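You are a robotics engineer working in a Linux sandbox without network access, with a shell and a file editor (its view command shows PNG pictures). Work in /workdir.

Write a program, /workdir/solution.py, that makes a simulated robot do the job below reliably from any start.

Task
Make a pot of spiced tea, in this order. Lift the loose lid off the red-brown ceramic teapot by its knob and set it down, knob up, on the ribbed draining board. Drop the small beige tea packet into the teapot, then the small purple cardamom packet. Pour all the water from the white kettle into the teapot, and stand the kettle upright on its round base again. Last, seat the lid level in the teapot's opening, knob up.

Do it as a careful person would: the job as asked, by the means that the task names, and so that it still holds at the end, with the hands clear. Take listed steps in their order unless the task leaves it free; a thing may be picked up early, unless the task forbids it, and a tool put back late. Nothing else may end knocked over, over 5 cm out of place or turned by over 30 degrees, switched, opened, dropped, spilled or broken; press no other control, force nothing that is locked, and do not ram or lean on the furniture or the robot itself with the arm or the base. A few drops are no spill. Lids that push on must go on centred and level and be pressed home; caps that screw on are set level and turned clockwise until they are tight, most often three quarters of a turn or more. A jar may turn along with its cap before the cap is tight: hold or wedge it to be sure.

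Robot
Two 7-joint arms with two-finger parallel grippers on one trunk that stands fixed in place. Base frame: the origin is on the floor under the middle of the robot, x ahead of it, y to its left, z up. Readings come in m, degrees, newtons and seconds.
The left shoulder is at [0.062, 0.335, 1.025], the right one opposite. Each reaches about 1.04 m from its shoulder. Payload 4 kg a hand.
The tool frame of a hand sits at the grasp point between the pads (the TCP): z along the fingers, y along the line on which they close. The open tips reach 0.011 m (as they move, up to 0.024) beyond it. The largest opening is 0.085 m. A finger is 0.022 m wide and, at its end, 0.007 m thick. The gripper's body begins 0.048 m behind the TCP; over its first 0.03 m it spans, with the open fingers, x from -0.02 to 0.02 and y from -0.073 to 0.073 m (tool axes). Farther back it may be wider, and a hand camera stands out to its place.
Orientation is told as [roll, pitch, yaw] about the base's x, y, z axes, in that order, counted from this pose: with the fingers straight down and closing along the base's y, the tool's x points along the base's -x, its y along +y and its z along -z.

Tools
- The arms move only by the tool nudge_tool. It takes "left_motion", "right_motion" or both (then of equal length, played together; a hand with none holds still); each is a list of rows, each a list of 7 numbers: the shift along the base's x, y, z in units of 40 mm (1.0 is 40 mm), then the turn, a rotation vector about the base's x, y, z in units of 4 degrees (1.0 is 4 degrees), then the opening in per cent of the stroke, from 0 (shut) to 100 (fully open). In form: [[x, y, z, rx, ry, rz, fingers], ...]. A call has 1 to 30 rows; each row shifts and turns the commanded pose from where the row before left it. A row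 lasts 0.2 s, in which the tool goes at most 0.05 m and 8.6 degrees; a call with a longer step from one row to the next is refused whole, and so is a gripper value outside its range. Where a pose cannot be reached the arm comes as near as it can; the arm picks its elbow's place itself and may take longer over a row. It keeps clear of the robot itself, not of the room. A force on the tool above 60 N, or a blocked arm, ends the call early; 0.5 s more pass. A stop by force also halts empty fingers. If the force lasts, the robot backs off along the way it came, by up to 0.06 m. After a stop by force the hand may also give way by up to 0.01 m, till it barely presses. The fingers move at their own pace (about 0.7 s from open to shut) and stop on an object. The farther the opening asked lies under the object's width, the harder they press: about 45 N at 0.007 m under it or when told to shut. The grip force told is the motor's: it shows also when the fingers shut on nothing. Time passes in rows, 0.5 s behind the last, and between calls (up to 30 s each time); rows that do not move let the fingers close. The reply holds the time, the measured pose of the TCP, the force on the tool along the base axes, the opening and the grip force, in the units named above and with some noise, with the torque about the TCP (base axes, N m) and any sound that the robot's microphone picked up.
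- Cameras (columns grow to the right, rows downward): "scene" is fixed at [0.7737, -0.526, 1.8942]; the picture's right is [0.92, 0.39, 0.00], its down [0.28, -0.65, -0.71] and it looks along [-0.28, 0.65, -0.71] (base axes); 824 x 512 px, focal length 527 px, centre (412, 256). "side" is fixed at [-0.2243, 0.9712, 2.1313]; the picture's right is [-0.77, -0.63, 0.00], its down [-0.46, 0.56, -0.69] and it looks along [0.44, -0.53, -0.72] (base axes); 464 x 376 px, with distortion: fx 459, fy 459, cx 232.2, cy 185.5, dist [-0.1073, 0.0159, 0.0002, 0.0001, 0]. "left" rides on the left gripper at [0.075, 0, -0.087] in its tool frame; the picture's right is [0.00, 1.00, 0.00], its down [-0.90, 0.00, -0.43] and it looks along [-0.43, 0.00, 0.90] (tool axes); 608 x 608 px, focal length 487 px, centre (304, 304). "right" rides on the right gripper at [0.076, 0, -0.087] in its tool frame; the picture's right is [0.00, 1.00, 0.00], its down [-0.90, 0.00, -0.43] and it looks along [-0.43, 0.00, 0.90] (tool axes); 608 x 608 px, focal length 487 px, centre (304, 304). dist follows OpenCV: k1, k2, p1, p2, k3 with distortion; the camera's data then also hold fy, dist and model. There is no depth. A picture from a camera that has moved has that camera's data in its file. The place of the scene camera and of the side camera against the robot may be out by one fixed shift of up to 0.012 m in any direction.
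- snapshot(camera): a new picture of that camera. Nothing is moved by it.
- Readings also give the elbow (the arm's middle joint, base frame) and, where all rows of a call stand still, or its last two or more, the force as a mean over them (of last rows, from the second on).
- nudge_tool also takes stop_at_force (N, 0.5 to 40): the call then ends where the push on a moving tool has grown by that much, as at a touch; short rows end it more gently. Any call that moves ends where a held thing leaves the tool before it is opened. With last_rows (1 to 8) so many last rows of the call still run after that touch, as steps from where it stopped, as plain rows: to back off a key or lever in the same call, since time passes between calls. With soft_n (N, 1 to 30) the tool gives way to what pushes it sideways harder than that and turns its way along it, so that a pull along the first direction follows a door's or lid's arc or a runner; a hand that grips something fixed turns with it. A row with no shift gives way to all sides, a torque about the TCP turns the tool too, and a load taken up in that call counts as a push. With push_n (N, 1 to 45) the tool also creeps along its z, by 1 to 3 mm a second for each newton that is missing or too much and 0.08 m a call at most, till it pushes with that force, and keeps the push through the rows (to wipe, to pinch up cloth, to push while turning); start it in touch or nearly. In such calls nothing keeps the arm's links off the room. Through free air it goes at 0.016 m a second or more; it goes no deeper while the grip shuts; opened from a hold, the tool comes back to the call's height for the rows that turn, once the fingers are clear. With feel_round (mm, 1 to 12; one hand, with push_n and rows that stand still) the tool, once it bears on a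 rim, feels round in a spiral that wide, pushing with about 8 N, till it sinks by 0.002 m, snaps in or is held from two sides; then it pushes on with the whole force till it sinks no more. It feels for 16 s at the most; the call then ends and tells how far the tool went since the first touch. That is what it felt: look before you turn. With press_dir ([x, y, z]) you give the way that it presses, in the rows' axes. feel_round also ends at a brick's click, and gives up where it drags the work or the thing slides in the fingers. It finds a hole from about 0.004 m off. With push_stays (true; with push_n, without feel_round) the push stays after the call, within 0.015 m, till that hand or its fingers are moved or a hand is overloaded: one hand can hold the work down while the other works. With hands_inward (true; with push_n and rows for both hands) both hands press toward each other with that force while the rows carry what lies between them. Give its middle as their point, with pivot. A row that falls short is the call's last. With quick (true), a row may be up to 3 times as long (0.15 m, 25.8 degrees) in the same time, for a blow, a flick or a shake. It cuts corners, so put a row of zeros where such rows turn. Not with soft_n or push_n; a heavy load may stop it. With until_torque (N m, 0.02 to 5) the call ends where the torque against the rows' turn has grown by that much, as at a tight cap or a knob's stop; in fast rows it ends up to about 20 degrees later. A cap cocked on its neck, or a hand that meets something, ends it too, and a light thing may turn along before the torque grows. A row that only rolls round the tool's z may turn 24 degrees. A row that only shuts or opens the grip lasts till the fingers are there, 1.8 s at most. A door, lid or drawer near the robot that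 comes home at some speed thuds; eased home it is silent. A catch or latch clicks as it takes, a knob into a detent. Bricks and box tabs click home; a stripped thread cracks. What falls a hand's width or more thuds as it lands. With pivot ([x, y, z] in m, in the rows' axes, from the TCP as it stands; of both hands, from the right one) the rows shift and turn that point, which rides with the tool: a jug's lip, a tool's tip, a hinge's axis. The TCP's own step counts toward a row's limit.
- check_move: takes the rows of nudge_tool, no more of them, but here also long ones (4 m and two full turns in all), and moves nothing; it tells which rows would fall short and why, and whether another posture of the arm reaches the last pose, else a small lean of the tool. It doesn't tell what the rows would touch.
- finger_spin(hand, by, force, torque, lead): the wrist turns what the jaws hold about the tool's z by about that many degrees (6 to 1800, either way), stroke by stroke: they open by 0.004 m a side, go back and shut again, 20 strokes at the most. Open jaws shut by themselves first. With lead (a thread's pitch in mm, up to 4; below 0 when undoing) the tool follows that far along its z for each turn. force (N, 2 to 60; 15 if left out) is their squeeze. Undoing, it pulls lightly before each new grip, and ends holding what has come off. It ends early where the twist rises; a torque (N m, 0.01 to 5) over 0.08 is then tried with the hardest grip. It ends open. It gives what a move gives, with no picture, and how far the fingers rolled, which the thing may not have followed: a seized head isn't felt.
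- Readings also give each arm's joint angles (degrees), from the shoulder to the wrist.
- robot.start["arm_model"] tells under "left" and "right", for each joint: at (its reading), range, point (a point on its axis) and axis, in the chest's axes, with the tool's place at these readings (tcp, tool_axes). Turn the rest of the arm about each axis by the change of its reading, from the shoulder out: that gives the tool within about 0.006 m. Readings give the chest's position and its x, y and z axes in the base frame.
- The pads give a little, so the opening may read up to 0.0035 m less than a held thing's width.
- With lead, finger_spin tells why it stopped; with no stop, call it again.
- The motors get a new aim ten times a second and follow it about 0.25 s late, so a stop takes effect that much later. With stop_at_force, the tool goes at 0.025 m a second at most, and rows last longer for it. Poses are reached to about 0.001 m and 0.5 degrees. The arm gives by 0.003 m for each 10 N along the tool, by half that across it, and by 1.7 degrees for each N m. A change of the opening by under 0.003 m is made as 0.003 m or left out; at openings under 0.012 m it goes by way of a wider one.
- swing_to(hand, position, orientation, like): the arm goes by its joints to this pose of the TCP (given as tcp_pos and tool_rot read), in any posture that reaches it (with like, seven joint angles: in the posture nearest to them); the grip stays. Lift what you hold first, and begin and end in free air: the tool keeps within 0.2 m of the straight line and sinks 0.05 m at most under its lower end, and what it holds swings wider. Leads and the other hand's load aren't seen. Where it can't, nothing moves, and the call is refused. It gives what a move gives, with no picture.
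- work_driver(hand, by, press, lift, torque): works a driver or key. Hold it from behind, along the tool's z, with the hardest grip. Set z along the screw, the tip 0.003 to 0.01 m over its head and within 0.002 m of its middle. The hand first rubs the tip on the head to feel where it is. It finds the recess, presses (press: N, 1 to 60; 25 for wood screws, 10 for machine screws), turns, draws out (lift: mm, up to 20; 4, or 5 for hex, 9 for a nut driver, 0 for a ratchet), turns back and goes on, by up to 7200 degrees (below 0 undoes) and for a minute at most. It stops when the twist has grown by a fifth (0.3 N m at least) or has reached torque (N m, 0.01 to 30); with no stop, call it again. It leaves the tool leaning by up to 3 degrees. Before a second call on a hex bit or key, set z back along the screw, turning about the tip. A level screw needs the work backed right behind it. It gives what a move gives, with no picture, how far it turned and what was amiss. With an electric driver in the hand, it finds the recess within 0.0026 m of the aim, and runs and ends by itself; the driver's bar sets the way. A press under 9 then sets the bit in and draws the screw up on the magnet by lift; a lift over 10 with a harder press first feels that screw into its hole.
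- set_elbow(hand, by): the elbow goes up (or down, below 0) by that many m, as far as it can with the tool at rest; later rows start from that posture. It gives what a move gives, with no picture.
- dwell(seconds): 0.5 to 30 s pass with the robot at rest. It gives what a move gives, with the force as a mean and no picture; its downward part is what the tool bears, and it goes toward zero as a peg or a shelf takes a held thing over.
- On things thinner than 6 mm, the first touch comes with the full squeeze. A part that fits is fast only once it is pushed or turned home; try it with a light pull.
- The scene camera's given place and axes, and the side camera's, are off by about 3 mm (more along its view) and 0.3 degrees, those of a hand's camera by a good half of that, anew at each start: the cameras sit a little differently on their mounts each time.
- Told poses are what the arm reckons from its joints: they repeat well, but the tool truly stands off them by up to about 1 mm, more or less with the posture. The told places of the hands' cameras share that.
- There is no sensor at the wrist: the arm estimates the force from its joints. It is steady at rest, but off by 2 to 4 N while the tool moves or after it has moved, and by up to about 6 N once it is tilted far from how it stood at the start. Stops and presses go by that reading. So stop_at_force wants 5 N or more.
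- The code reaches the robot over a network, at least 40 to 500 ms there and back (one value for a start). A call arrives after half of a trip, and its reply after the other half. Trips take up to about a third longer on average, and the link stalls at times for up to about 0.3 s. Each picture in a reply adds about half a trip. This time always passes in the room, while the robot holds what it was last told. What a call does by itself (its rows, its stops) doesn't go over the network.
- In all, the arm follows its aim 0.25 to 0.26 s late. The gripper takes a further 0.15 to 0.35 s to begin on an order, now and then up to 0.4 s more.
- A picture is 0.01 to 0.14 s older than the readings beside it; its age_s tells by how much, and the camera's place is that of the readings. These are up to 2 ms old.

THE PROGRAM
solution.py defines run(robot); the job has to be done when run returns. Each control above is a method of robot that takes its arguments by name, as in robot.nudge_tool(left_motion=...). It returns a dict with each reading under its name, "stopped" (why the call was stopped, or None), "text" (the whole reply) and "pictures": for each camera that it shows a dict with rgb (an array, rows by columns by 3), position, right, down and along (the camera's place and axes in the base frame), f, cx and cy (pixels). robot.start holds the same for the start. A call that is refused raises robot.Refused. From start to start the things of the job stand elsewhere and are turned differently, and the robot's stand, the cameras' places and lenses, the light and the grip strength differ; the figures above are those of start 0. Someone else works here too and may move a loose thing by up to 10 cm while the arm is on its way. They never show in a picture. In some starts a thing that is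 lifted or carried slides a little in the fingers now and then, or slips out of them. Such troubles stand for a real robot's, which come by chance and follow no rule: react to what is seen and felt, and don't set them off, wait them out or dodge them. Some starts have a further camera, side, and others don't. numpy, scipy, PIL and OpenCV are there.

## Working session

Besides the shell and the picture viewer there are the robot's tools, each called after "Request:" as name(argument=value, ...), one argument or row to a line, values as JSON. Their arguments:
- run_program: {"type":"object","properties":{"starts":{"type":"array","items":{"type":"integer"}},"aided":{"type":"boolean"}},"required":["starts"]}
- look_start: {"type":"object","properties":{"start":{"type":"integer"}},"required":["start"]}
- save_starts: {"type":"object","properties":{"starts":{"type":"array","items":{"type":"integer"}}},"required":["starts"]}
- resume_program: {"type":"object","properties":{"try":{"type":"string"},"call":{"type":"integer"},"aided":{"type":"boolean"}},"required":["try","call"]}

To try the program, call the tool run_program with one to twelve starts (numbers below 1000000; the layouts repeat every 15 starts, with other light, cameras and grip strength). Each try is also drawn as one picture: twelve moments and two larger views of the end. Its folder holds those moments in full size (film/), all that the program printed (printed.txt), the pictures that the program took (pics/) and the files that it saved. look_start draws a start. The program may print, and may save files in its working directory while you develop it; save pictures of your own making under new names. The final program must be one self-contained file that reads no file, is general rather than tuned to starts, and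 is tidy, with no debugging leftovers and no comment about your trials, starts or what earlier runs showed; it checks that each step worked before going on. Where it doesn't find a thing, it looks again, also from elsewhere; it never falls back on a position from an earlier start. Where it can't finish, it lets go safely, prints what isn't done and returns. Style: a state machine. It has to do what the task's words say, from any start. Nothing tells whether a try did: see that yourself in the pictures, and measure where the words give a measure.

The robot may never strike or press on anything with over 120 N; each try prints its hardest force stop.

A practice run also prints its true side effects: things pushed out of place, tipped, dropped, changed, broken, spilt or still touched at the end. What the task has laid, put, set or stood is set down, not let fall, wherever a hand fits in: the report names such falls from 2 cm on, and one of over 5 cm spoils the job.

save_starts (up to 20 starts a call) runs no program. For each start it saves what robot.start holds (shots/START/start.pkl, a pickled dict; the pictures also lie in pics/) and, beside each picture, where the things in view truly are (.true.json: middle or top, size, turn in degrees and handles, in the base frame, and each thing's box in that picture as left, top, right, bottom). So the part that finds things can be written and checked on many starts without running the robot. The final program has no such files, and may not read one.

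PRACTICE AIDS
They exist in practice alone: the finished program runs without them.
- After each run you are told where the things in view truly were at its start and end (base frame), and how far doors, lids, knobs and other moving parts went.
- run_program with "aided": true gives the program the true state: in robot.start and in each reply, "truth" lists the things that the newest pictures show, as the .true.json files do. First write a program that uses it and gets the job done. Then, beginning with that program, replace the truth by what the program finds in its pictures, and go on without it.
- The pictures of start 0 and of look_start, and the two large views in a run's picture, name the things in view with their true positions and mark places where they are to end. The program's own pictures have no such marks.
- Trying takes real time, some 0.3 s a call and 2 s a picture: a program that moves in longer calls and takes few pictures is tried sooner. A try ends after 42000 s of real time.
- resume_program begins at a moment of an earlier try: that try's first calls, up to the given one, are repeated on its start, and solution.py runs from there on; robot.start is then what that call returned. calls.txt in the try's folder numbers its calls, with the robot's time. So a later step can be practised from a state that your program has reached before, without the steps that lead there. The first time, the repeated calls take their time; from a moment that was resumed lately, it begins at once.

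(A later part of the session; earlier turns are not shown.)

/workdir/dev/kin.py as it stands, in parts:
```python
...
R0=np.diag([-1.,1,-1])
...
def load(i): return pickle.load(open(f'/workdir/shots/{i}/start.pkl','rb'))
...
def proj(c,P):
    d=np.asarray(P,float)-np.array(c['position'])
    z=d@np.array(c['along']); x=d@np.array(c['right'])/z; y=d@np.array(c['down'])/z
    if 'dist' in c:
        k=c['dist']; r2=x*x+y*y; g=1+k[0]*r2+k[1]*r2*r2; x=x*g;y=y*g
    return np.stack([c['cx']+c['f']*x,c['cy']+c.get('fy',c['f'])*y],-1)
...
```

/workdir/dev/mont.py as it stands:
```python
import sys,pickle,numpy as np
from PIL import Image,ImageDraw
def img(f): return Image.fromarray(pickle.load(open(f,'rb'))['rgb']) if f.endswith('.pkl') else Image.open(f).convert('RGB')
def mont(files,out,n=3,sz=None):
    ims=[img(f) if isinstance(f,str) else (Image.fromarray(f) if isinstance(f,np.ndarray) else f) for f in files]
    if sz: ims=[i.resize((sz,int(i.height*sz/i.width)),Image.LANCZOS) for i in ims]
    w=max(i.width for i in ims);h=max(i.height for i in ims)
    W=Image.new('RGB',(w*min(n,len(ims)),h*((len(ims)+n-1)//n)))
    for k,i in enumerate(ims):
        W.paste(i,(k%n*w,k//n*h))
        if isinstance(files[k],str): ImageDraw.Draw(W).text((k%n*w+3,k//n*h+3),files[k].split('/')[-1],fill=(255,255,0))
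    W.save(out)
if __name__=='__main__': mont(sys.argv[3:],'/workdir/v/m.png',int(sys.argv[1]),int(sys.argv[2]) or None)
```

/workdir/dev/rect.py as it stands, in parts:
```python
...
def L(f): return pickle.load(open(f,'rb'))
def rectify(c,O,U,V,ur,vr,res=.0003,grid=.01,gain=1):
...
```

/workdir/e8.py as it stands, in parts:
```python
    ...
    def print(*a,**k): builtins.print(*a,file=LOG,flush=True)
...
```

```bash
cd /workdir; for s in 22 23 24; do echo == $s; sed -e 's/[.] / /g; s/[.]\]/]/g; s/  */ /g' runs/011_start$s/log.txt | cut -c1-110 | grep -v "stop set" | head -$([ $s = 24 ] && echo 24 || echo 60); done
```

```text
== 22
22 F in [-0.4 0.7 -0.2]
 closed 13.3 w 0.0223 handle [125 1 113] centre [31 1 98] tilt 0 -60.0
 0.04 16.1 w 0.0239 handle [127 1 110] centre [35 2 90] tilt 4 -61.0
 0.08 18.1 w 0.0239 handle [127 1 110] centre [35 2 90] tilt 4 -61.0
 0.04 20.4 w 0.0239 handle [127 0 111] centre [34 1 90] tilt 4 -61.0
 0.08 22.2 w 0.0239 handle [127 0 111] centre [35 0 90] tilt 4 -61.0
 0.03 25.0 w 0.0245 handle [128 2 110] centre [36 5 87] tilt 6 -62.0
 down [0.795, 0.575, 1.024] -60.0 0
22 F in [-1 0.6 1.2]
 closed 39.2 w 0.0223 handle [125 -1 113] centre [32 0 99] tilt 0 -60.0
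 0.04 42.3 w 0.0248 handle [128 -0 113] centre [36 -2 91] tilt 4 -59.0
 0.08 45.0 w 0.0248 handle [128 -0 113] centre [36 -3 90] tilt 5 -59.0
 0.04 47.9 w 0.0248 handle [127 -0 113] centre [35 -3 90] tilt 5 -59.0
 0.08 50.6 w 0.0248 handle [128 -1 113] centre [36 -2 89] tilt 5 -59.0
 0.03 52.6 w 0.0248 handle [127 -0 113] centre [36 -4 90] tilt 5 -59.0
 down [0.793, 0.575, 1.024] -59.0 0
30 F in [-1.9 0.7 -0.3]
 closed 67.3 w 0.0223 handle [125 1 112] centre [31 1 98] tilt 0 -59.0
 0.04 69.6 w 0.0229 handle [125 0 112] centre [31 0 96] tilt 1 -59.0
 0.08 72.5 w 0.0229 handle [126 -0 112] centre [32 -1 95] tilt 0 -59.0
 0.04 75.3 w 0.0229 handle [125 0 112] centre [32 -1 96] tilt 1 -58.0
 0.08 77.3 w 0.0229 handle [125 -0 112] centre [32 -2 95] tilt 1 -58.0
 0.03 79.7 w 0.0229 handle [125 -0 112] centre [32 -2 96] tilt 1 -58.0
 down [0.793, 0.574, 1.024] -58.0 0
22 F in [0.2 0.6 0.2]
 closed 93.2 w 0.0223 handle [125 -1 114] centre [32 -0 99] tilt 0 -58.0
 0.04 95.3 w 0.0252 handle [127 -2 113] centre [35 -4 91] tilt 4 -57.0
 0.08 98.2 w 0.0252 handle [127 -1 114] centre [35 -3 90] tilt 4 -57.0
 0.04 100.5 w 0.0252 handle [128 -1 114] centre [37 -3 90] tilt 5 -57.0
 0.08 102.3 w 0.0252 handle [128 -2 113] centre [36 -4 89] tilt 5 -57.0
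 0.03 104.5 w 0.0252 handle [128 -1 113] centre [36 -4 89] tilt 5 -56.0
 down [0.79, 0.573, 1.024] -57.0 0
22 F in [0.5 0.4 0.9]
 closed 117.9 w 0.0223 handle [125 -0 114] centre [31 1 99] tilt 0 -57.0
 0.04 120.8 w 0.0252 handle [127 -1 113] centre [36 -2 89] tilt 5 -56.0
 0.08 122.6 w 0.0252 handle [129 -0 114] centre [37 -2 89] tilt 5 -56.0
 0.04 124.5 w 0.0252 handle [128 -1 114] centre [36 -3 90] tilt 5 -56.0
 0.08 126.4 w 0.0252 handle [128 -1 114] centre [36 -3 89] tilt 6 -56.0
 0.03 128.8 w 0.0252 handle [128 -1 113] centre [37 -4 89] tilt 5 -56.0
 down [0.788, 0.572, 1.024] -56.0 0
30 F in [-0.7 -1.3 0.7]
 closed 142.8 w 0.0223 handle [126 -0 113] centre [32 0 98] tilt 0 -56.0
 0.04 145.7 w 0.0232 handle [126 -0 113] centre [33 -1 96] tilt 1 -56.0
 0.08 148.5 w 0.0232 handle [126 -0 112] centre [33 -0 96] tilt 1 -56.0
 0.04 151.3 w 0.0232 handle [125 -1 113] centre [32 -1 97] tilt 1 -56.0
 0.08 153.3 w 0.0232 handle [126 -0 112] centre [33 -1 95] tilt 1 -56.0
 0.03 155.5 w 0.0232 handle [125 0 112] centre [33 -1 96] tilt 1 -56.0
 down [0.788, 0.572, 1.024] -56.0 0
== 23
22 F in [ 0 -1.2 1.3]
 closed 14.2 w 0.0224 handle [126 -1 113] centre [33 -1 98] tilt 0 -60.0
 0.04 16.1 w 0.0236 handle [126 -1 113] centre [33 -1 95] tilt 2 -60.0
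 0.08 19.1 w 0.0248 handle [129 -0 112] centre [37 -2 90] tilt 4 -59.0
 0.04 21.1 w 0.0248 handle [130 -1 113] centre [38 -3 89] tilt 5 -59.0
 0.08 23.6 w 0.0248 handle [129 -1 112] centre [38 -2 89] tilt 5 -59.0
 0.03 26.3 w 0.0252 handle [130 -1 112] centre [38 -3 88] tilt 6 -58.0
 down [0.789, 0.62, 1.024] -60.0 0
22 F in [-1.1 0.3 0.6]
 closed 39.4 w 0.0224 handle [126 1 113] centre [33 0 98] tilt 0 -60.0
 0.04 41.8 w 0.0236 handle [128 0 113] centre [34 0 94] tilt 2 -60.0
 0.08 44.3 w 0.0236 handle [128 0 112] centre [35 -1 93] tilt 2 -60.0
 0.04 46.4 w 0.0244 handle [129 -0 113] centre [37 -2 90] tilt 4 -59.0
 0.08 48.1 w 0.0248 handle [128 0 113] centre [36 -1 90] tilt 5 -59.0
 0.03 51.0 w 0.0248 handle [130 0 112] centre [38 -1 89] tilt 5 -59.0
 down [0.791, 0.618, 1.024] -60.0 0
30 F in [0.2 1 1.2]
 closed 66.2 w 0.0224 handle [127 0 113] centre [33 -0 98] tilt 0 -60.0
 0.04 68.0 w 0.0284 handle [130 -1 114] centre [41 -7 85] tilt 9 -57.0
 0.08 70.8 w 0.0284 handle [130 -2 113] centre [41 -7 85] tilt 7 -57.0
 0.04 72.9 w 0.0284 handle [130 -2 112] centre [40 -8 83] tilt 8 -57.0
 0.08 74.6 w 0.0284 handle [131 -1 113] centre [40 -7 85] tilt 9 -57.0
 0.03 77.3 w 0.0284 handle [130 -2 113] centre [40 -7 85] tilt 8 -57.0
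 down [0.792, 0.613, 1.028] -59.0 3
22 F in [ 0.1 -0.9 -0.1]
 closed 90.4 w 0.0224 handle [126 1 113] centre [33 1 98] tilt 2 -60.0
 0.04 93.0 w 0.0244 handle [129 1 113] centre [36 4 92] tilt 4 -61.0
 0.08 95.6 w 0.0248 handle [128 2 112] centre [36 4 89] tilt 5 -61.0
 0.04 98.3 w 0.0248 handle [129 1 112] centre [38 3 89] tilt 5 -60.0
 0.08 101.0 w 0.0248 handle [129 1 112] centre [37 3 88] tilt 5 -61.0
 0.03 103.9 w 0.0248 handle [130 0 112] centre [38 2 88] tilt 6 -60.0
 down [0.797, 0.609, 1.03] -60.0 3
22 F in [ 1.5 -1.3 1.8]
 closed 117.7 w 0.0236 handle [127 1 118] centre [ 34 -1 100] tilt 2 -59.0
 0.04 119.6 w 0.024 handle [128 1 118] centre [35 1 97] tilt 3 -60.0
 0.08 122.3 w 0.0248 handle [128 1 117] centre [36 0 95] tilt 5 -60.0
 0.04 124.5 w 0.0248 handle [129 1 117] centre [37 -0 94] tilt 5 -59.0
 0.08 126.2 w 0.0252 handle [129 0 118] centre [38 -0 93] tilt 6 -60.0
 0.03 129.0 w 0.0252 handle [129 0 118] centre [37 -1 92] tilt 6 -60.0
 down [0.797, 0.603, 1.03] -58.0 3
30 F in [-1.1 0.3 0.5]
 closed 142.9 w 0.024 handle [126 1 118] centre [ 33 -0 100] tilt 3 -58.0
 0.04 144.8 w 0.0236 handle [126 1 120] centre [ 33 2 101] tilt 2 -58.0
 0.08 147.5 w 0.0236 handle [126 1 119] centre [ 33 1 100] tilt 2 -58.0
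 0.04 149.5 w 0.0236 handle [128 1 119] centre [ 34 1 100] tilt 2 -58.0
 0.08 151.4 w 0.0236 handle [127 1 118] centre [34 1 99] tilt 3 -58.0
 0.03 154.1 w 0.0236 handle [127 0 118] centre [34 1 99] tilt 2 -58.0
 down [0.797, 0.603, 1.03] -58.0 3
== 24
22 F in [-2.1 0.9 0.3]
 closed 19.9 w 0.0224 handle [126 -0 112] centre [32 -1 97] tilt 0 -60.0
 0.04 21.8 w 0.0249 handle [129 -1 112] centre [37 -4 90] tilt 5 -58.0
 0.08 23.8 w 0.0249 handle [129 -1 112] centre [37 -5 88] tilt 5 -58.0
 0.04 26.4 w 0.0253 handle [128 -0 113] centre [36 -5 88] tilt 6 -58.0
 0.08 29.2 w 0.0253 handle [129 -0 112] centre [37 -5 88] tilt 6 -58.0
 0.03 31.8 w 0.0253 handle [129 -1 112] centre [37 -5 88] tilt 6 -58.0
 down [0.738, 0.62, 1.024] -59.0 0
22 F in [-1.4 -0.1 -0.8]
 closed 46.1 w 0.0224 handle [126 0 113] centre [32 1 98] tilt 0 -59.0
 0.04 48.1 w 0.0255 handle [131 -1 113] centre [40 -4 87] tilt 7 -57.0
 0.08 50.8 w 0.0255 handle [130 -1 113] centre [38 -4 87] tilt 6 -57.0
 0.04 53.0 w 0.0255 handle [129 -1 112] centre [38 -4 86] tilt 7 -57.0
 0.08 54.7 w 0.0255 handle [129 -1 113] centre [38 -3 87] tilt 7 -57.0
 0.03 56.8 w 0.0255 handle [129 -1 112] centre [38 -4 87] tilt 7 -57.0
 down [0.738, 0.62, 1.024] -59.0 0
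30 F in [ 1.9 -0.3 0.4]
 closed 69.6 w 0.0224 handle [126 1 113] centre [32 0 98] tilt 0 -59.0
 0.04 72.1 w 0.0244 handle [128 -1 113] centre [36 -5 92] tilt 5 -56.0
 0.08 74.6 w 0.0244 handle [128 -0 113] centre [36 -4 92] tilt 4 -56.0
 0.04 77.4 w 0.0244 handle [129 -1 113] centre [37 -6 91] tilt 5 -56.0
 0.08 80.0 w 0.0264 handle [130 2 111] centre [39 2 83] tilt 9 -60.0
 0.03 82.1 w 0.0268 handle [130 2 109] centre [40 8 80] tilt 10 -64.0
 down [0.745, 0.624, 1.024] -61.0 0
```

```bash
cd /workdir; python3 dev/mont.py 6 330 runs/009*/02_sboard.pkl runs/009_start2{0,2,3,4,7}/*_k0.pkl runs/009_start2{0,2,3,4,7}/*_k55scene.pkl runs/009_start2{0,3,4}/*_mouth2.pkl runs/009_start2{0,3,4}/*_end.pkl
```

```text
(no output)
```

View /workdir/v/m.png

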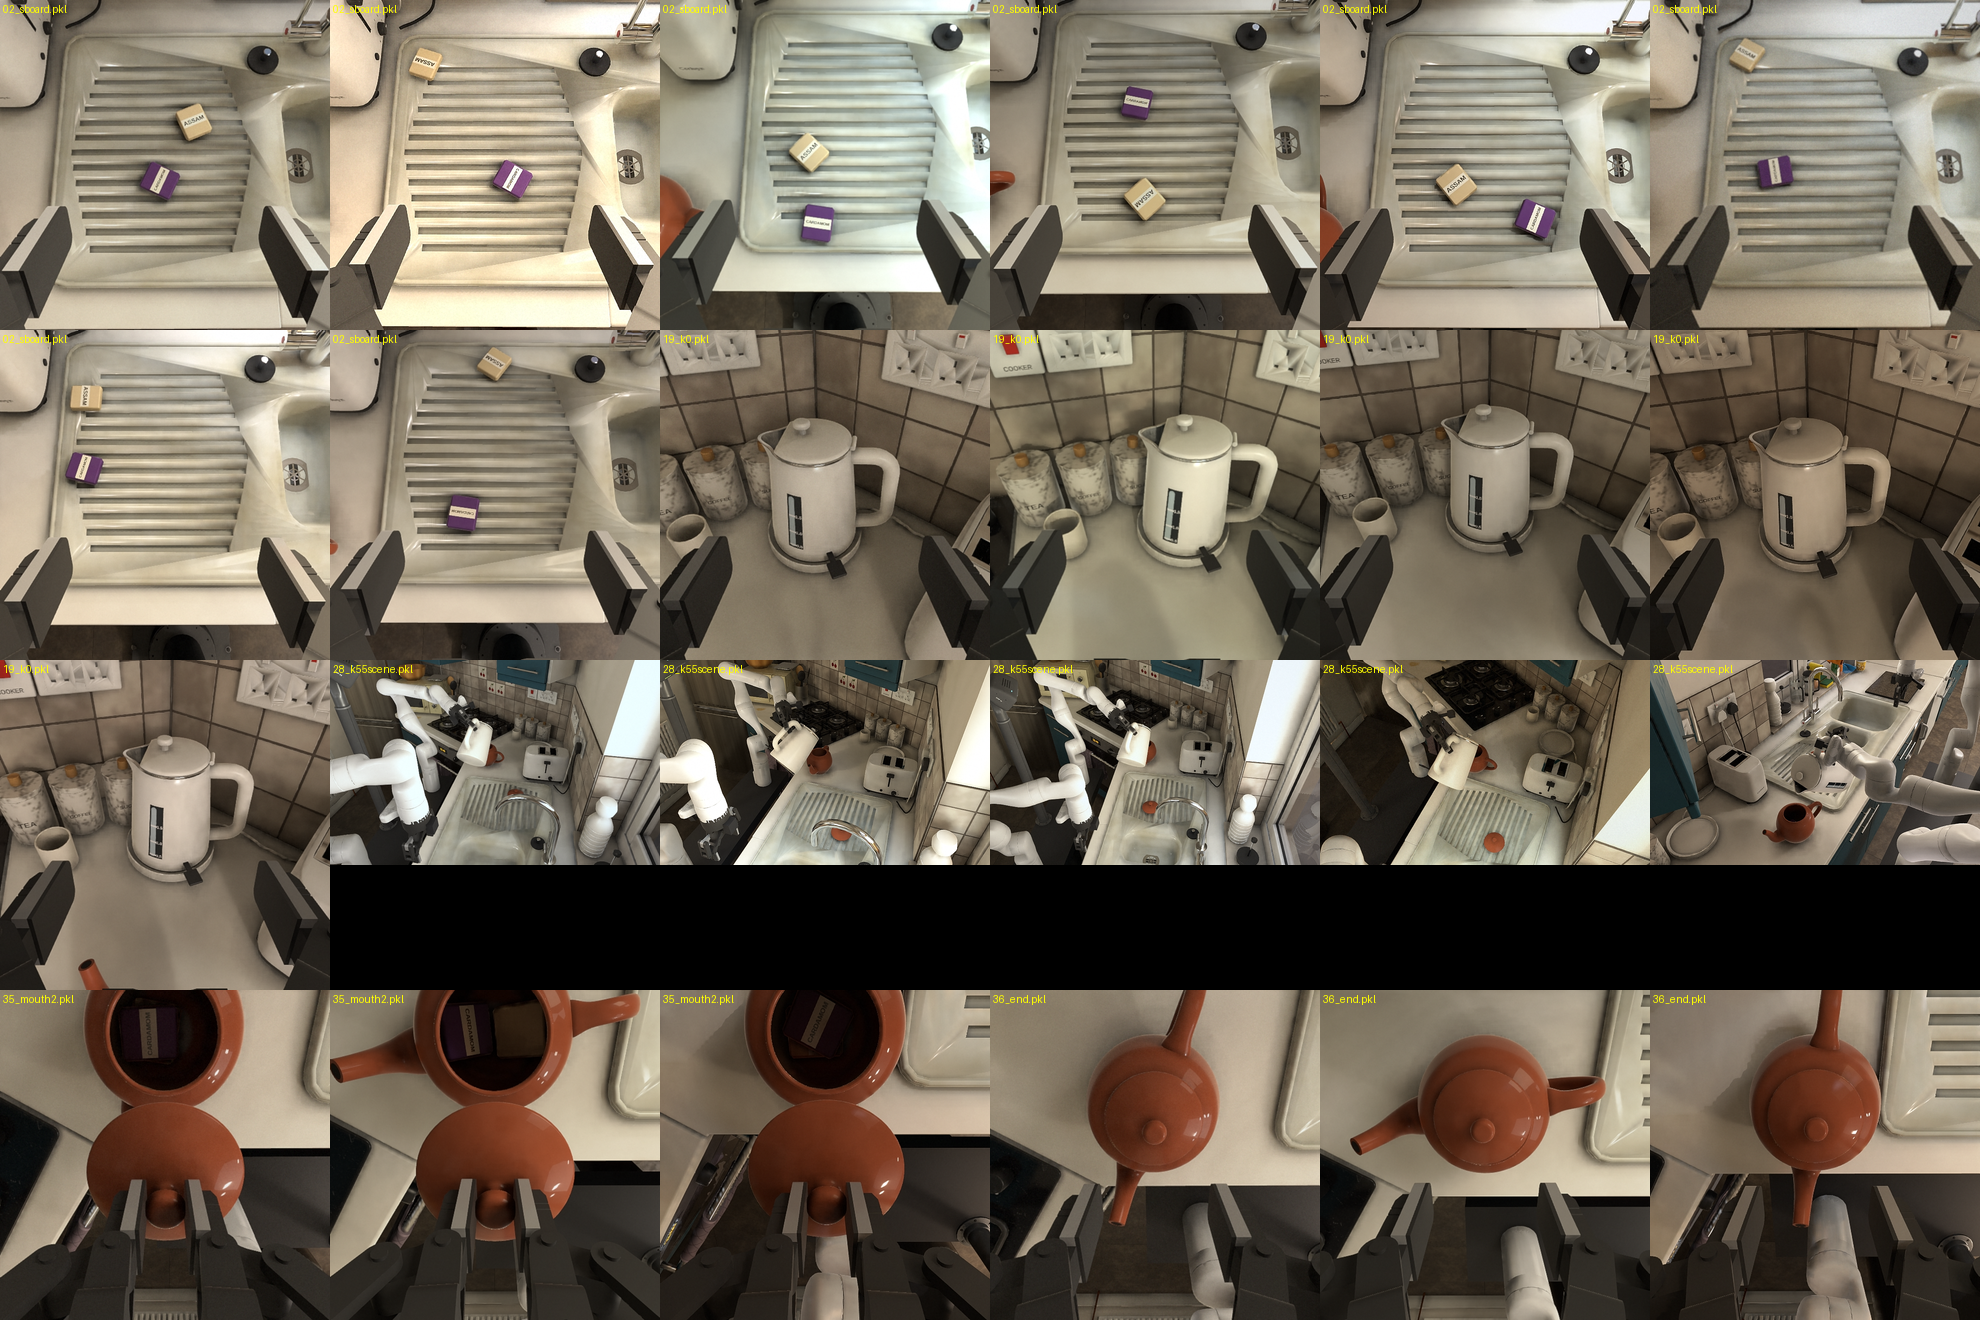

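```bash
cd /workdir; cat > t10.py <<'E'
import sys,glob,cv2; sys.path.insert(0,'dev')
from kin import *
from mont import mont
np.set_printoptions(precision=2,suppress=True,linewidth=200)
ims=[]
for f in sorted(glob.glob('runs/00[89]*/02_sboard.pkl'))+sorted(glob.glob('runs/00[89]*/*_pklo.pkl'))[:8]:
    c=pickle.load(open(f,'rb'));im=cv2.GaussianBlur(c['rgb'].astype(np.float32),(0,0),1)+4
    l=np.log(im);ch=np.dstack([l[...,0]-l[...,1],l[...,1]-l[...,2]]);br=im.mean(2)>np.percentile(im.mean(2),50)*.8
    bg=np.median(ch[br],0);s=f[13:]+f' bg{bg} '
    for n in('assam packet','cardamom packet'):
        t=c['truth'][n];a=np.radians(t['yaw']);e=np.array([-np.sin(a),np.cos(a),0])
        uv=proj(c,np.array(t['centre'])+[0,0,.007]+np.array([e*.018,-e*.018])).astype(int)
        if (uv>0).all() and (uv<608).all(): s+=f"{n[:3]} {(ch[uv[:,1],uv[:,0]]-bg).mean(0)} {im[uv[0,1],uv[0,0]].astype(int)} "
    print(s);d=ch-bg
    ims.append(np.clip(np.dstack([d[...,0],d[...,1],d[...,1]*0])*400+60,0,255).astype(np.uint8))
mont(ims,'v/m.png',6,300)
E
python3 t10.py
```

```text
t1/02_sboard.pkl bg[0.05 0.12] ass [0.1  0.18] [231 199 147] car [ 0.47 -0.7 ] [115  68 121] 
t6/02_sboard.pkl bg[0.02 0.15] ass [0.1  0.19] [189 169 120] car [ 0.4  -0.58] [127  84 130] 
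t20/02_sboard.pkl bg[0.06 0.13] ass [0.08 0.16] [210 183 136] car [ 0.44 -0.65] [93 56 96] 
t21/02_sboard.pkl bg[0.07 0.15] ass [0.1 0.2] [226 190 133] car [ 0.45 -0.64] [139  83 134] 
t22/02_sboard.pkl bg[-0.02  0.09] ass [0.1  0.17] [220 202 156] car [ 0.44 -0.67] [105  69 124] 
t23/02_sboard.pkl bg[0.05 0.14] ass [0.08 0.18] [208 184 135] car [ 0.45 -0.68] [87 53 92] 
t24/02_sboard.pkl bg[0.03 0.11] ass [0.11 0.18] [200 173 130] car [ 0.47 -0.7 ] [103  62 113] 
t25/02_sboard.pkl bg[0.03 0.11] ass [0.08 0.15] [187 167 131] car [ 0.49 -0.7 ] [82 48 86] 
t26/02_sboard.pkl bg[0.06 0.13] ass [0.09 0.17] [218 186 139] car [ 0.45 -0.64] [99 60 99] 
t27/02_sboard.pkl bg[0.07 0.14] ass [0.09 0.17] [185 157 116] car [ 0.43 -0.63] [93 56 93] 
t1/08_pklo.pkl bg[0.05 0.13] ass [0.1  0.16] [203 175 131] 
t1/14_pklo.pkl bg[0.04 0.12] car [ 0.48 -0.72] [ 96  57 103] 
t6/08_pklo.pkl bg[0.03 0.14] ass [0.09 0.21] [165 147 103] 
t6/14_pklo.pkl bg[0.03 0.17] car [ 0.43 -0.66] [126  80 130] 
t20/08_pklo.pkl bg[0.05 0.14] ass [0.09 0.15] [213 183 137] 
t20/14_pklo.pkl bg[0.06 0.15] car [ 0.45 -0.68] [96 57 99] 
t22/08_pklo.pkl bg[-0.02  0.1 ] ass [0.1  0.17] [213 198 154] car [ 0.23 -0.27] [ 93  63 103] 
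t22/14_pklo.pkl bg[-0.02  0.09] car [ 0.42 -0.62] [100  66 115] 
```

View /workdir/v/m.png

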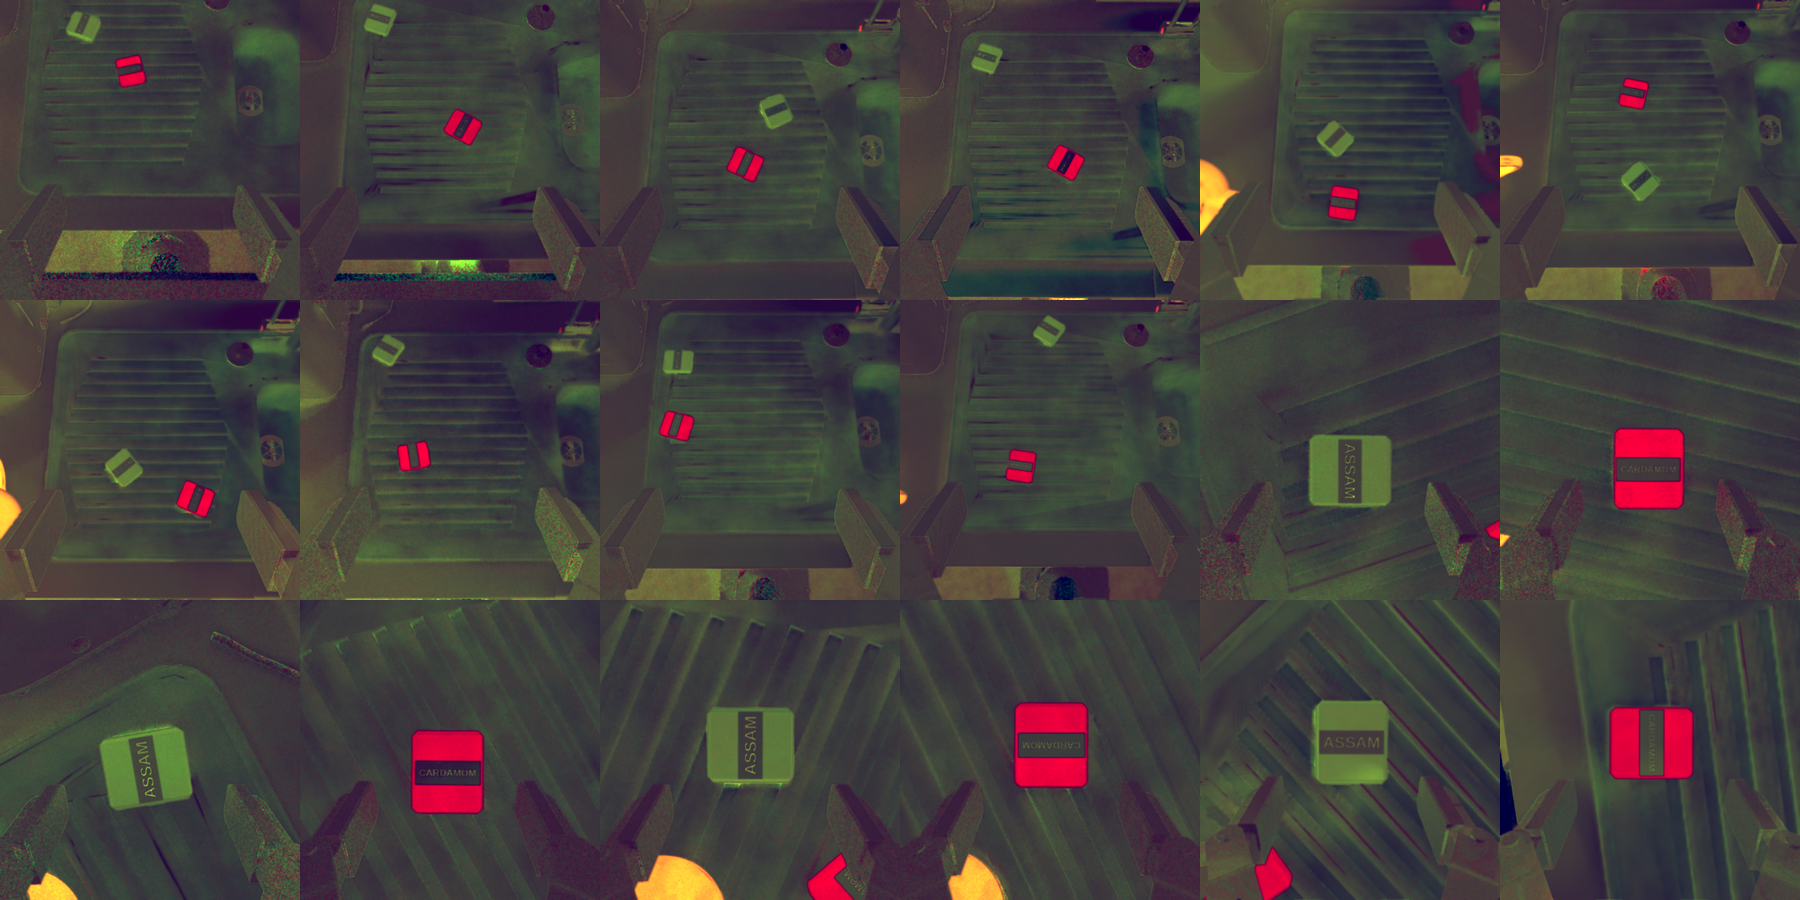

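```bash
mkdir -p /workdir/src && cd /workdir && cat > src/a_base.py <<'E'
"""Makes a pot of spiced tea with the left arm.

Lengths are in metres and angles in degrees, in the robot's base frame unless said otherwise.
"""
from collections import Counter
from typing import NamedTuple

import cv2
import numpy as np
from scipy.ndimage import map_coordinates
from scipy.optimize import least_squares
from scipy.spatial.transform import Rotation

# ---------------------------------------------------------------------------- geometry

UP = np.array([0.0, 0.0, 1.0])
FINGERS_DOWN = np.diag([-1.0, 1.0, -1.0])


def unit(vector):
    return vector / np.linalg.norm(vector, axis=-1, keepdims=True)


def heading(azimuth):
    """Level unit vector."""
    return np.array([np.cos(np.radians(azimuth)), np.sin(np.radians(azimuth)), 0.0])


def azimuth_of(vector):
    return float(np.degrees(np.arctan2(vector[1], vector[0])))


def wrapped(angle):
    return (angle + 180.0) % 360.0 - 180.0


def apart(a, b):
    """Distance seen from above."""
    return np.linalg.norm(np.asarray(a)[..., :2] - np.asarray(b)[..., :2], axis=-1)


def at_height(point, z):
    return np.array([point[0], point[1], z])


def turn(*vector):
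    """Rotation matrix of a rotation vector."""
    return Rotation.from_rotvec(vector, degrees=True).as_matrix()


def turn_between(a, b):
    """Rotation vector that takes the axes a to the axes b."""
    return Rotation.from_matrix(b @ a.T).as_rotvec(degrees=True)


class Pose(NamedTuple):
    """A place and a set of axes (the matrix's columns)."""
    place: np.ndarray
    axes: np.ndarray

    def point(self, local):
        return self.place + np.asarray(local) @ self.axes.T

    def local(self, point):
        return (np.asarray(point) - self.place) @ self.axes

    def then(self, other):
        """The pose `other`, which is given relative to this one."""
        return Pose(self.point(other.place), self.axes @ other.axes)

    def inverse(self):
        return Pose(-self.place @ self.axes, self.axes.T)

    def shifted(self, shift):
        return Pose(self.place + shift, self.axes)

    def backed(self, distance):
        """Drawn back along its own z."""
        return self.shifted(-distance * self.axes[:, 2])


def hand_axes(azimuth, lean=0.0):
    """Fingers down, the camera on the side of `azimuth`; `lean` swings the tips that way."""
    return turn(0, 0, azimuth + 180) @ turn(0, lean, 0) @ FINGERS_DOWN


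E
cat > src/c_pic.py <<'E'
# ---------------------------------------------------------------------------- pictures


class Picture:
    """A camera's picture with its geometry and its colours."""

    def __init__(self, data):
        self.eye = np.array(data["position"], float)
        self.axes = np.array([data["right"], data["down"], data["along"]], float).T
        self.focal = np.array([data["f"], data.get("fy", data["f"])], float)
        self.centre = np.array([data["cx"], data["cy"]], float) - 0.5
        self.distortion = data.get("dist", (0.0, 0.0))[:2]
        self.rgb = cv2.GaussianBlur(np.asarray(data["rgb"], np.float32), (0, 0), 0.9)
        self.size = np.array(self.rgb.shape[1::-1])
        self.grey = self.rgb.mean(axis=2)
        logs = np.log(self.rgb + 4.0)
        tint = logs[..., :2] - logs[..., 1:]
        pale = (self.grey >= 0.8 * np.percentile(self.grey, 70)) & (np.abs(tint).max(axis=2) < 0.35)
        if pale.any():
            tint -= np.median(tint[pale], axis=0)
        self.white = np.median(self.grey[pale]) if pale.any() else 128.0
        self.redness, self.yellowness = tint[..., 0], tint[..., 1]

    def _stretch(self, plane):
        square = (plane ** 2).sum(axis=-1, keepdims=True)
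        return 1 + self.distortion[0] * square + self.distortion[1] * square ** 2

    def pixels(self, points):
        seen = (np.asarray(points) - self.eye) @ self.axes
        plane = seen[..., :2] / np.maximum(seen[..., 2:], 1e-3)
        return self.centre + self.focal * plane * self._stretch(np.clip(plane, -1.5, 1.5))

    def rays(self, pixels):
        plane = bent = (np.asarray(pixels, float) - self.centre) / self.focal
        for _ in range(6):
            plane = bent / self._stretch(plane)
        return unit(np.concatenate([plane, np.ones_like(plane[..., :1])], axis=-1) @ self.axes.T)

    def on_level(self, pixels, z):
        """Where the pixels' rays meet the height z."""
        rays = self.rays(pixels)
        return self.eye + rays * (z - self.eye[2]) / np.minimum(rays[..., 2:], -1e-3)

    def within(self, pixels, margin=3):
        return ((pixels >= margin) & (pixels < self.size - margin)).all(axis=-1)

    def read(self, layer, pixels):
        return map_coordinates(layer, [pixels[..., 1], pixels[..., 0]], order=1, mode="nearest")

    def flat_view(self, layer, plane, half, step):
        """A layer as it lies on a plane, and the plane's x and y for each row and column."""
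        ticks = np.arange(-half, half, step)
        grid = np.stack(np.meshgrid(ticks, ticks, [0.0], indexing="ij"), axis=-1)[:, :, 0]
        pixels = self.pixels(plane.point(grid)).astype(np.float32)
        return cv2.remap(layer.astype(np.float32), pixels, None, cv2.INTER_LINEAR), ticks

    def mask(self, colour):
        red, yellow = self.redness, self.yellowness
        if colour == "red":
            found = (red > 0.42) & (yellow > 0.0) & (self.rgb[..., 0] > 22)
        elif colour == "purple":
            found = (red > 0.15) & (yellow < -0.3) & (self.grey > 0.06 * self.white)
        else:
            found = ((red + 2 * yellow > 0.25) & (yellow > 0.08) & (red < 0.27) & (red < yellow + 0.03)
                     & (self.grey > 0.55 * self.white))
        return cv2.morphologyEx(found.astype(np.uint8), cv2.MORPH_OPEN, np.ones((3, 3), np.uint8))


E
cat > t11.py <<'E'
import sys,glob,pickle
exec(open('src/a_base.py').read());exec(open('src/c_pic.py').read())
np.set_printoptions(precision=4,suppress=True,linewidth=200)
print(hand_axes(30,25))
def contour(P,c):
    cs,_=cv2.findContours(P.mask('red'),cv2.RETR_EXTERNAL,cv2.CHAIN_APPROX_NONE)
    uv=tuple(P.pixels(c));cs=[k for k in cs if cv2.pointPolygonTest(k,uv,True)>-3]
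    if not cs: return None
    k=max(cs,key=len)[::4,0].astype(float);return P.rays(k[P.within(k)])
def sd(eye,rays,c,Z,R):
    z=np.linspace(Z[0],Z[-1],80);r=np.interp(z,Z,R);o=eye-c
    d=rays[:,None,:];t=(z-o[2])[None,:]/d[...,2];xy=o[:2]+t[...,None]*d[...,:2]
    g=np.linalg.norm(xy,axis=-1)-r;i=g.argmin(1);n=unit(xy[np.arange(len(i)),i])
    return g.min(1)/np.sqrt(1+((n*rays[:,:2]).sum(1)/rays[:,2])**2)
obs=[]
for f in glob.glob('runs/009*/*_spot.pkl')+glob.glob('runs/009*/03_lidhi.pkl')+glob.glob('runs/009*/04_lidlo.pkl')+glob.glob('runs/009*/*_predrop.pkl')[:4]:
    d=pickle.load(open(f,'rb'));P=Picture(d);t=d['truth']['teapot'];c=at_height(np.array(t['centre'])+.0038*heading(t['yaw']),.91);obs.append((P.eye,contour(P,c+[0,0,.04]),c))
for f in ('r0','r1'):
    P=Picture(pickle.load(open(f'runs/004_start0/{f}.pkl','rb')));c=np.array([.396,.494,.91]);obs+=[(P.eye,contour(P,c+[0,0,.04]),c)]*2
obs=[o for o in obs if o[1] is not None]
Z=np.array([0,.01,.02,.035,.05,.065,.08,.095,.11,.119]);R0=np.array([.04,.05,.058,.066,.07,.07,.066,.058,.047,.043])
def res(x): return np.concatenate([sd(e,r,c+x[10+3*i:13+3*i],Z,x[:10]) for i,(e,r,c) in enumerate(obs)]+[x[10:]*.3,(x[:10]-R0)*.05])
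s=least_squares(res,np.r_[R0,np.zeros(3*len(obs))],loss='cauchy',f_scale=.0006,x_scale=.001,max_nfev=15);print('pot',s.x[:10],(np.abs(s.fun)<.0006).mean(),s.x[10:].reshape(-1,3).std(0))
obs=[]
for f in glob.glob('runs/00[89]*/*_lidset.pkl')+glob.glob('runs/00[89]*/*_lidheld*.pkl'):
    d=pickle.load(open(f,'rb'));P=Picture(d);c=np.array(d['truth']['teapot lid']['centre'])-[0,0,.02];obs.append((P.eye,contour(P,c+[.02,0,.015]),c))
obs=[o for o in obs if o[1] is not None]
def res(x): return np.concatenate([sd(e,r,c+x[3+3*i:6+3*i],[x[1],x[2]],[x[0],x[0]]) for i,(e,r,c) in enumerate(obs)]+[x[3:]*.3])
s=least_squares(res,np.r_[.043,.01,.013,np.zeros(3*len(obs))],loss='cauchy',f_scale=.0004,x_scale=.001,max_nfev=15);print('lid',s.x[:3],(np.abs(s.fun)<.0004).mean(),s.x[3:].reshape(-1,3).std(0),s.x[3:].reshape(-1,3).mean(0))
E
time python3 t11.py; python3 - <<'E'
import sys; sys.path.insert(0,'/workdir/dev')
from rect import *; from mont import mont
c=L('/workdir/runs/004_start0/r1.pkl');a=rectify(c,[.396,.494,.91],[1,0,0],[0,0,1],(-.085,.085),(-.01,.16),res=.00025,gain=1.3)
c=L('/workdir/runs/004_start0/r5.pkl');b=rectify(c,[.396,.35,1.05],[1,0,0],[0,0,1],(-.085,.085),(-.06,.11),res=.00025,gain=1.3)
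mont([a,b],'/workdir/v/m.png',2)
E
```

```text
[[ 0.7849  0.5     0.366 ]
 [ 0.4532 -0.866   0.2113]
 [ 0.4226  0.     -0.9063]]
pot [0.0298 0.0388 0.0493 0.0607 0.0611 0.0623 0.0628 0.0612 0.0411 0.0405] 0.3742589909102885 [0.0012 0.0019 0.0029]
lid [0.0424 0.0106 0.0107] 0.58601756954612 [0.0012 0.0012 0.0024] [ 0.0005 -0.0004 -0.0001]
real	0m30.853s
user	0m34.211s
sys	0m0.136s
```

View /workdir/v/m.png

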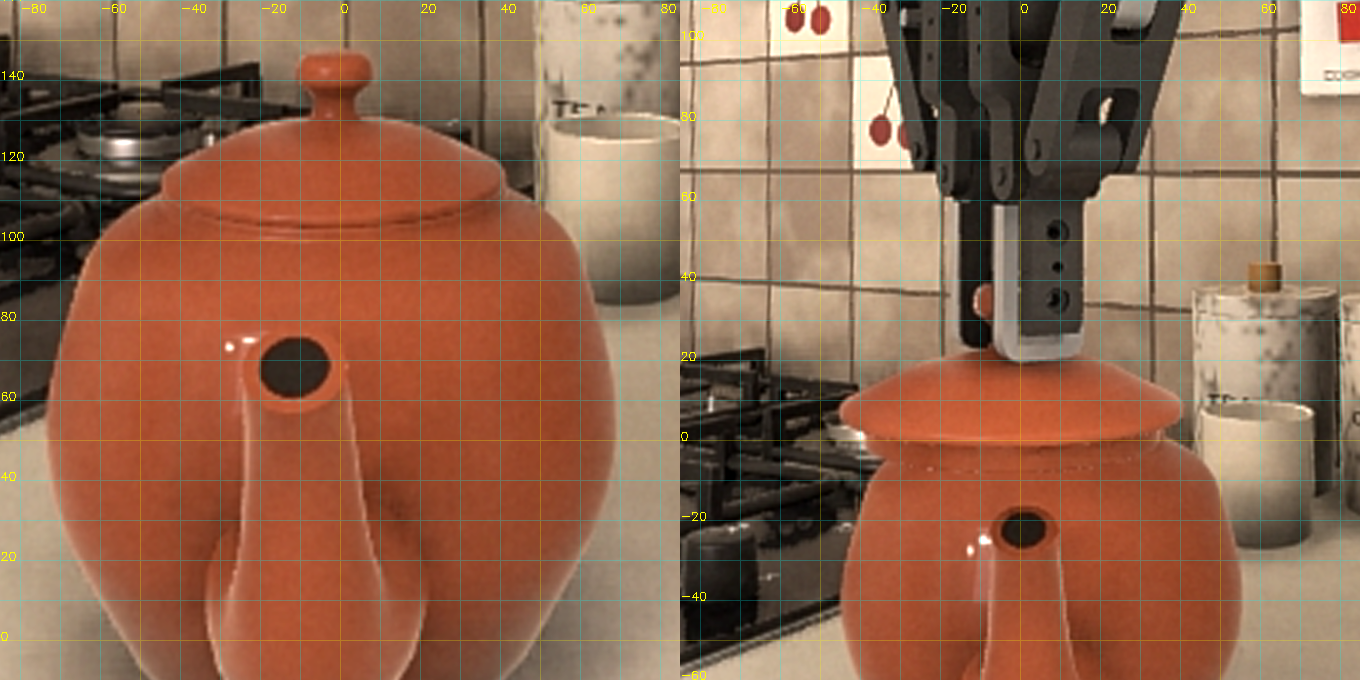

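```bash
cd /workdir; cat > t12.py <<'E'
import sys,glob,pickle;sys.path.insert(0,'dev')
from mont import mont
exec(open('src/a_base.py').read());exec(open('src/c_pic.py').read())
ims=[]
for f in ['runs/009_start20/01_spot.pkl','runs/009_start22/03_lidhi.pkl','runs/009_start21/04_lidlo.pkl','runs/009_start23/10_mouth.pkl','runs/004_start0/r1.pkl','runs/009_start20/35_mouth2.pkl']:
    d=pickle.load(open(f,'rb'));P=Picture(d);im=d['rgb'].copy()
    cs,_=cv2.findContours(P.mask('red'),cv2.RETR_LIST,cv2.CHAIN_APPROX_NONE);cv2.drawContours(im,cs,-1,(0,255,0),1)
    if 'truth' in d:
        t=d['truth']['teapot'];c=at_height(np.array(t['centre'])+.0038*heading(t['yaw']),.965)
        for a in range(0,360,10): cv2.circle(im,tuple(P.pixels(c+.07*heading(a)).round().astype(int)),1,(0,0,255),-1)
    ims.append(im)
mont(ims,'v/m.png',3)
E
python3 t12.py
```

```text
(no output)
```

View /workdir/v/m.png

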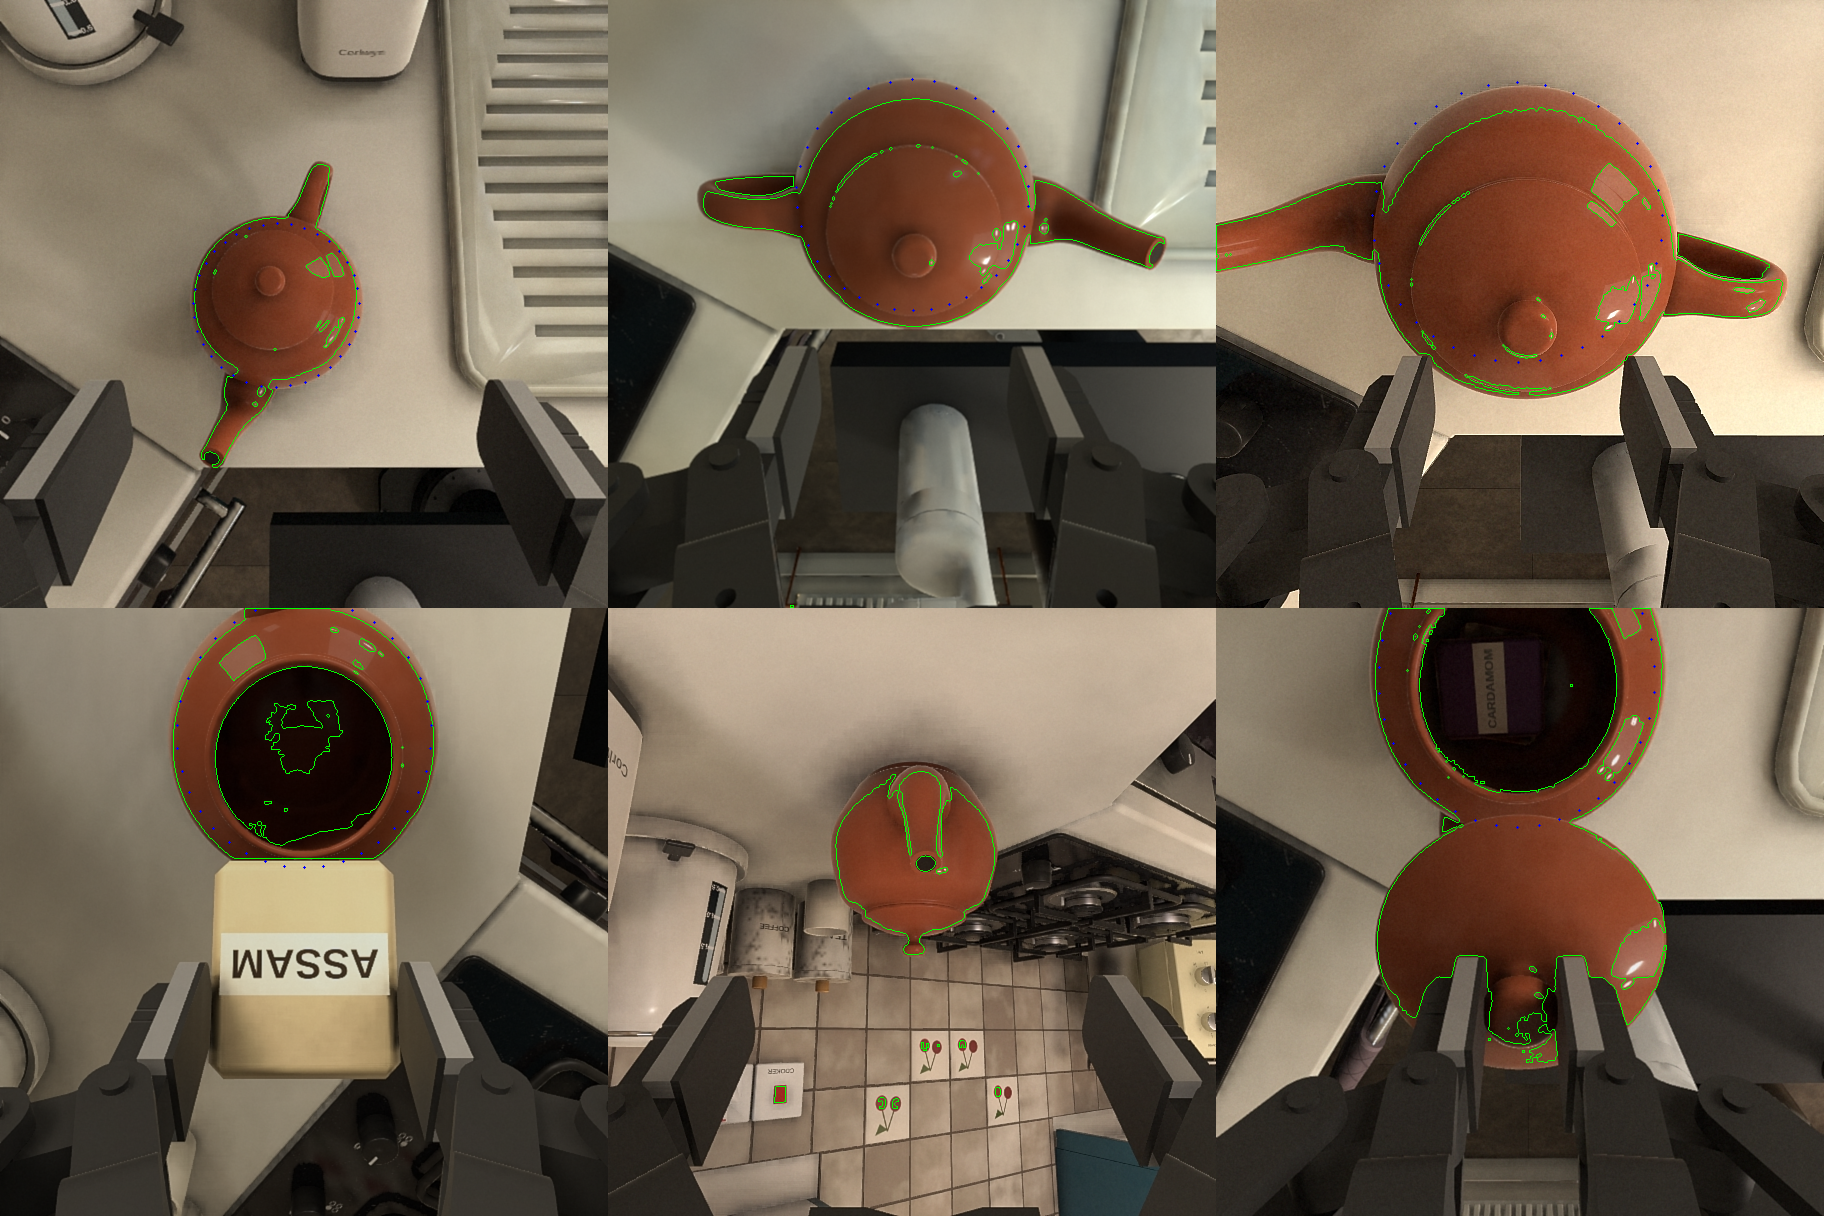

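```bash
cd /workdir; python3 - <<'E'
import sys; sys.path.insert(0,'/workdir/dev')
from rect import *; from mont import mont
def K(f):
    c=L(f);O=np.array([*(np.array(c['truth']['draining board']['top'])[:2]-[.5,.085]+[.674,.651]),.926]);return c,O
a=np.radians(-60);U=np.array([np.cos(a),np.sin(a),0]);V=np.cross([0,0,1],U);Z=np.array([0,0,1.])
c,O=K('runs/009_start22/20_k1.pkl')
A=rectify(c,O,U,Z,(-.11,.15),(-.06,.25),res=.0004,gain=1.2)
B=rectify(c,O-V*.07,U,Z,(-.11,.15),(-.06,.25),res=.0004,gain=1.2)
C=rectify(c,O+Z*.022,U,V,(-.11,.15),(-.16,.15),res=.0004,gain=1.2)
mont([A,B,C],'/workdir/v/m.png',3)
E
```

```text
(no output)
```

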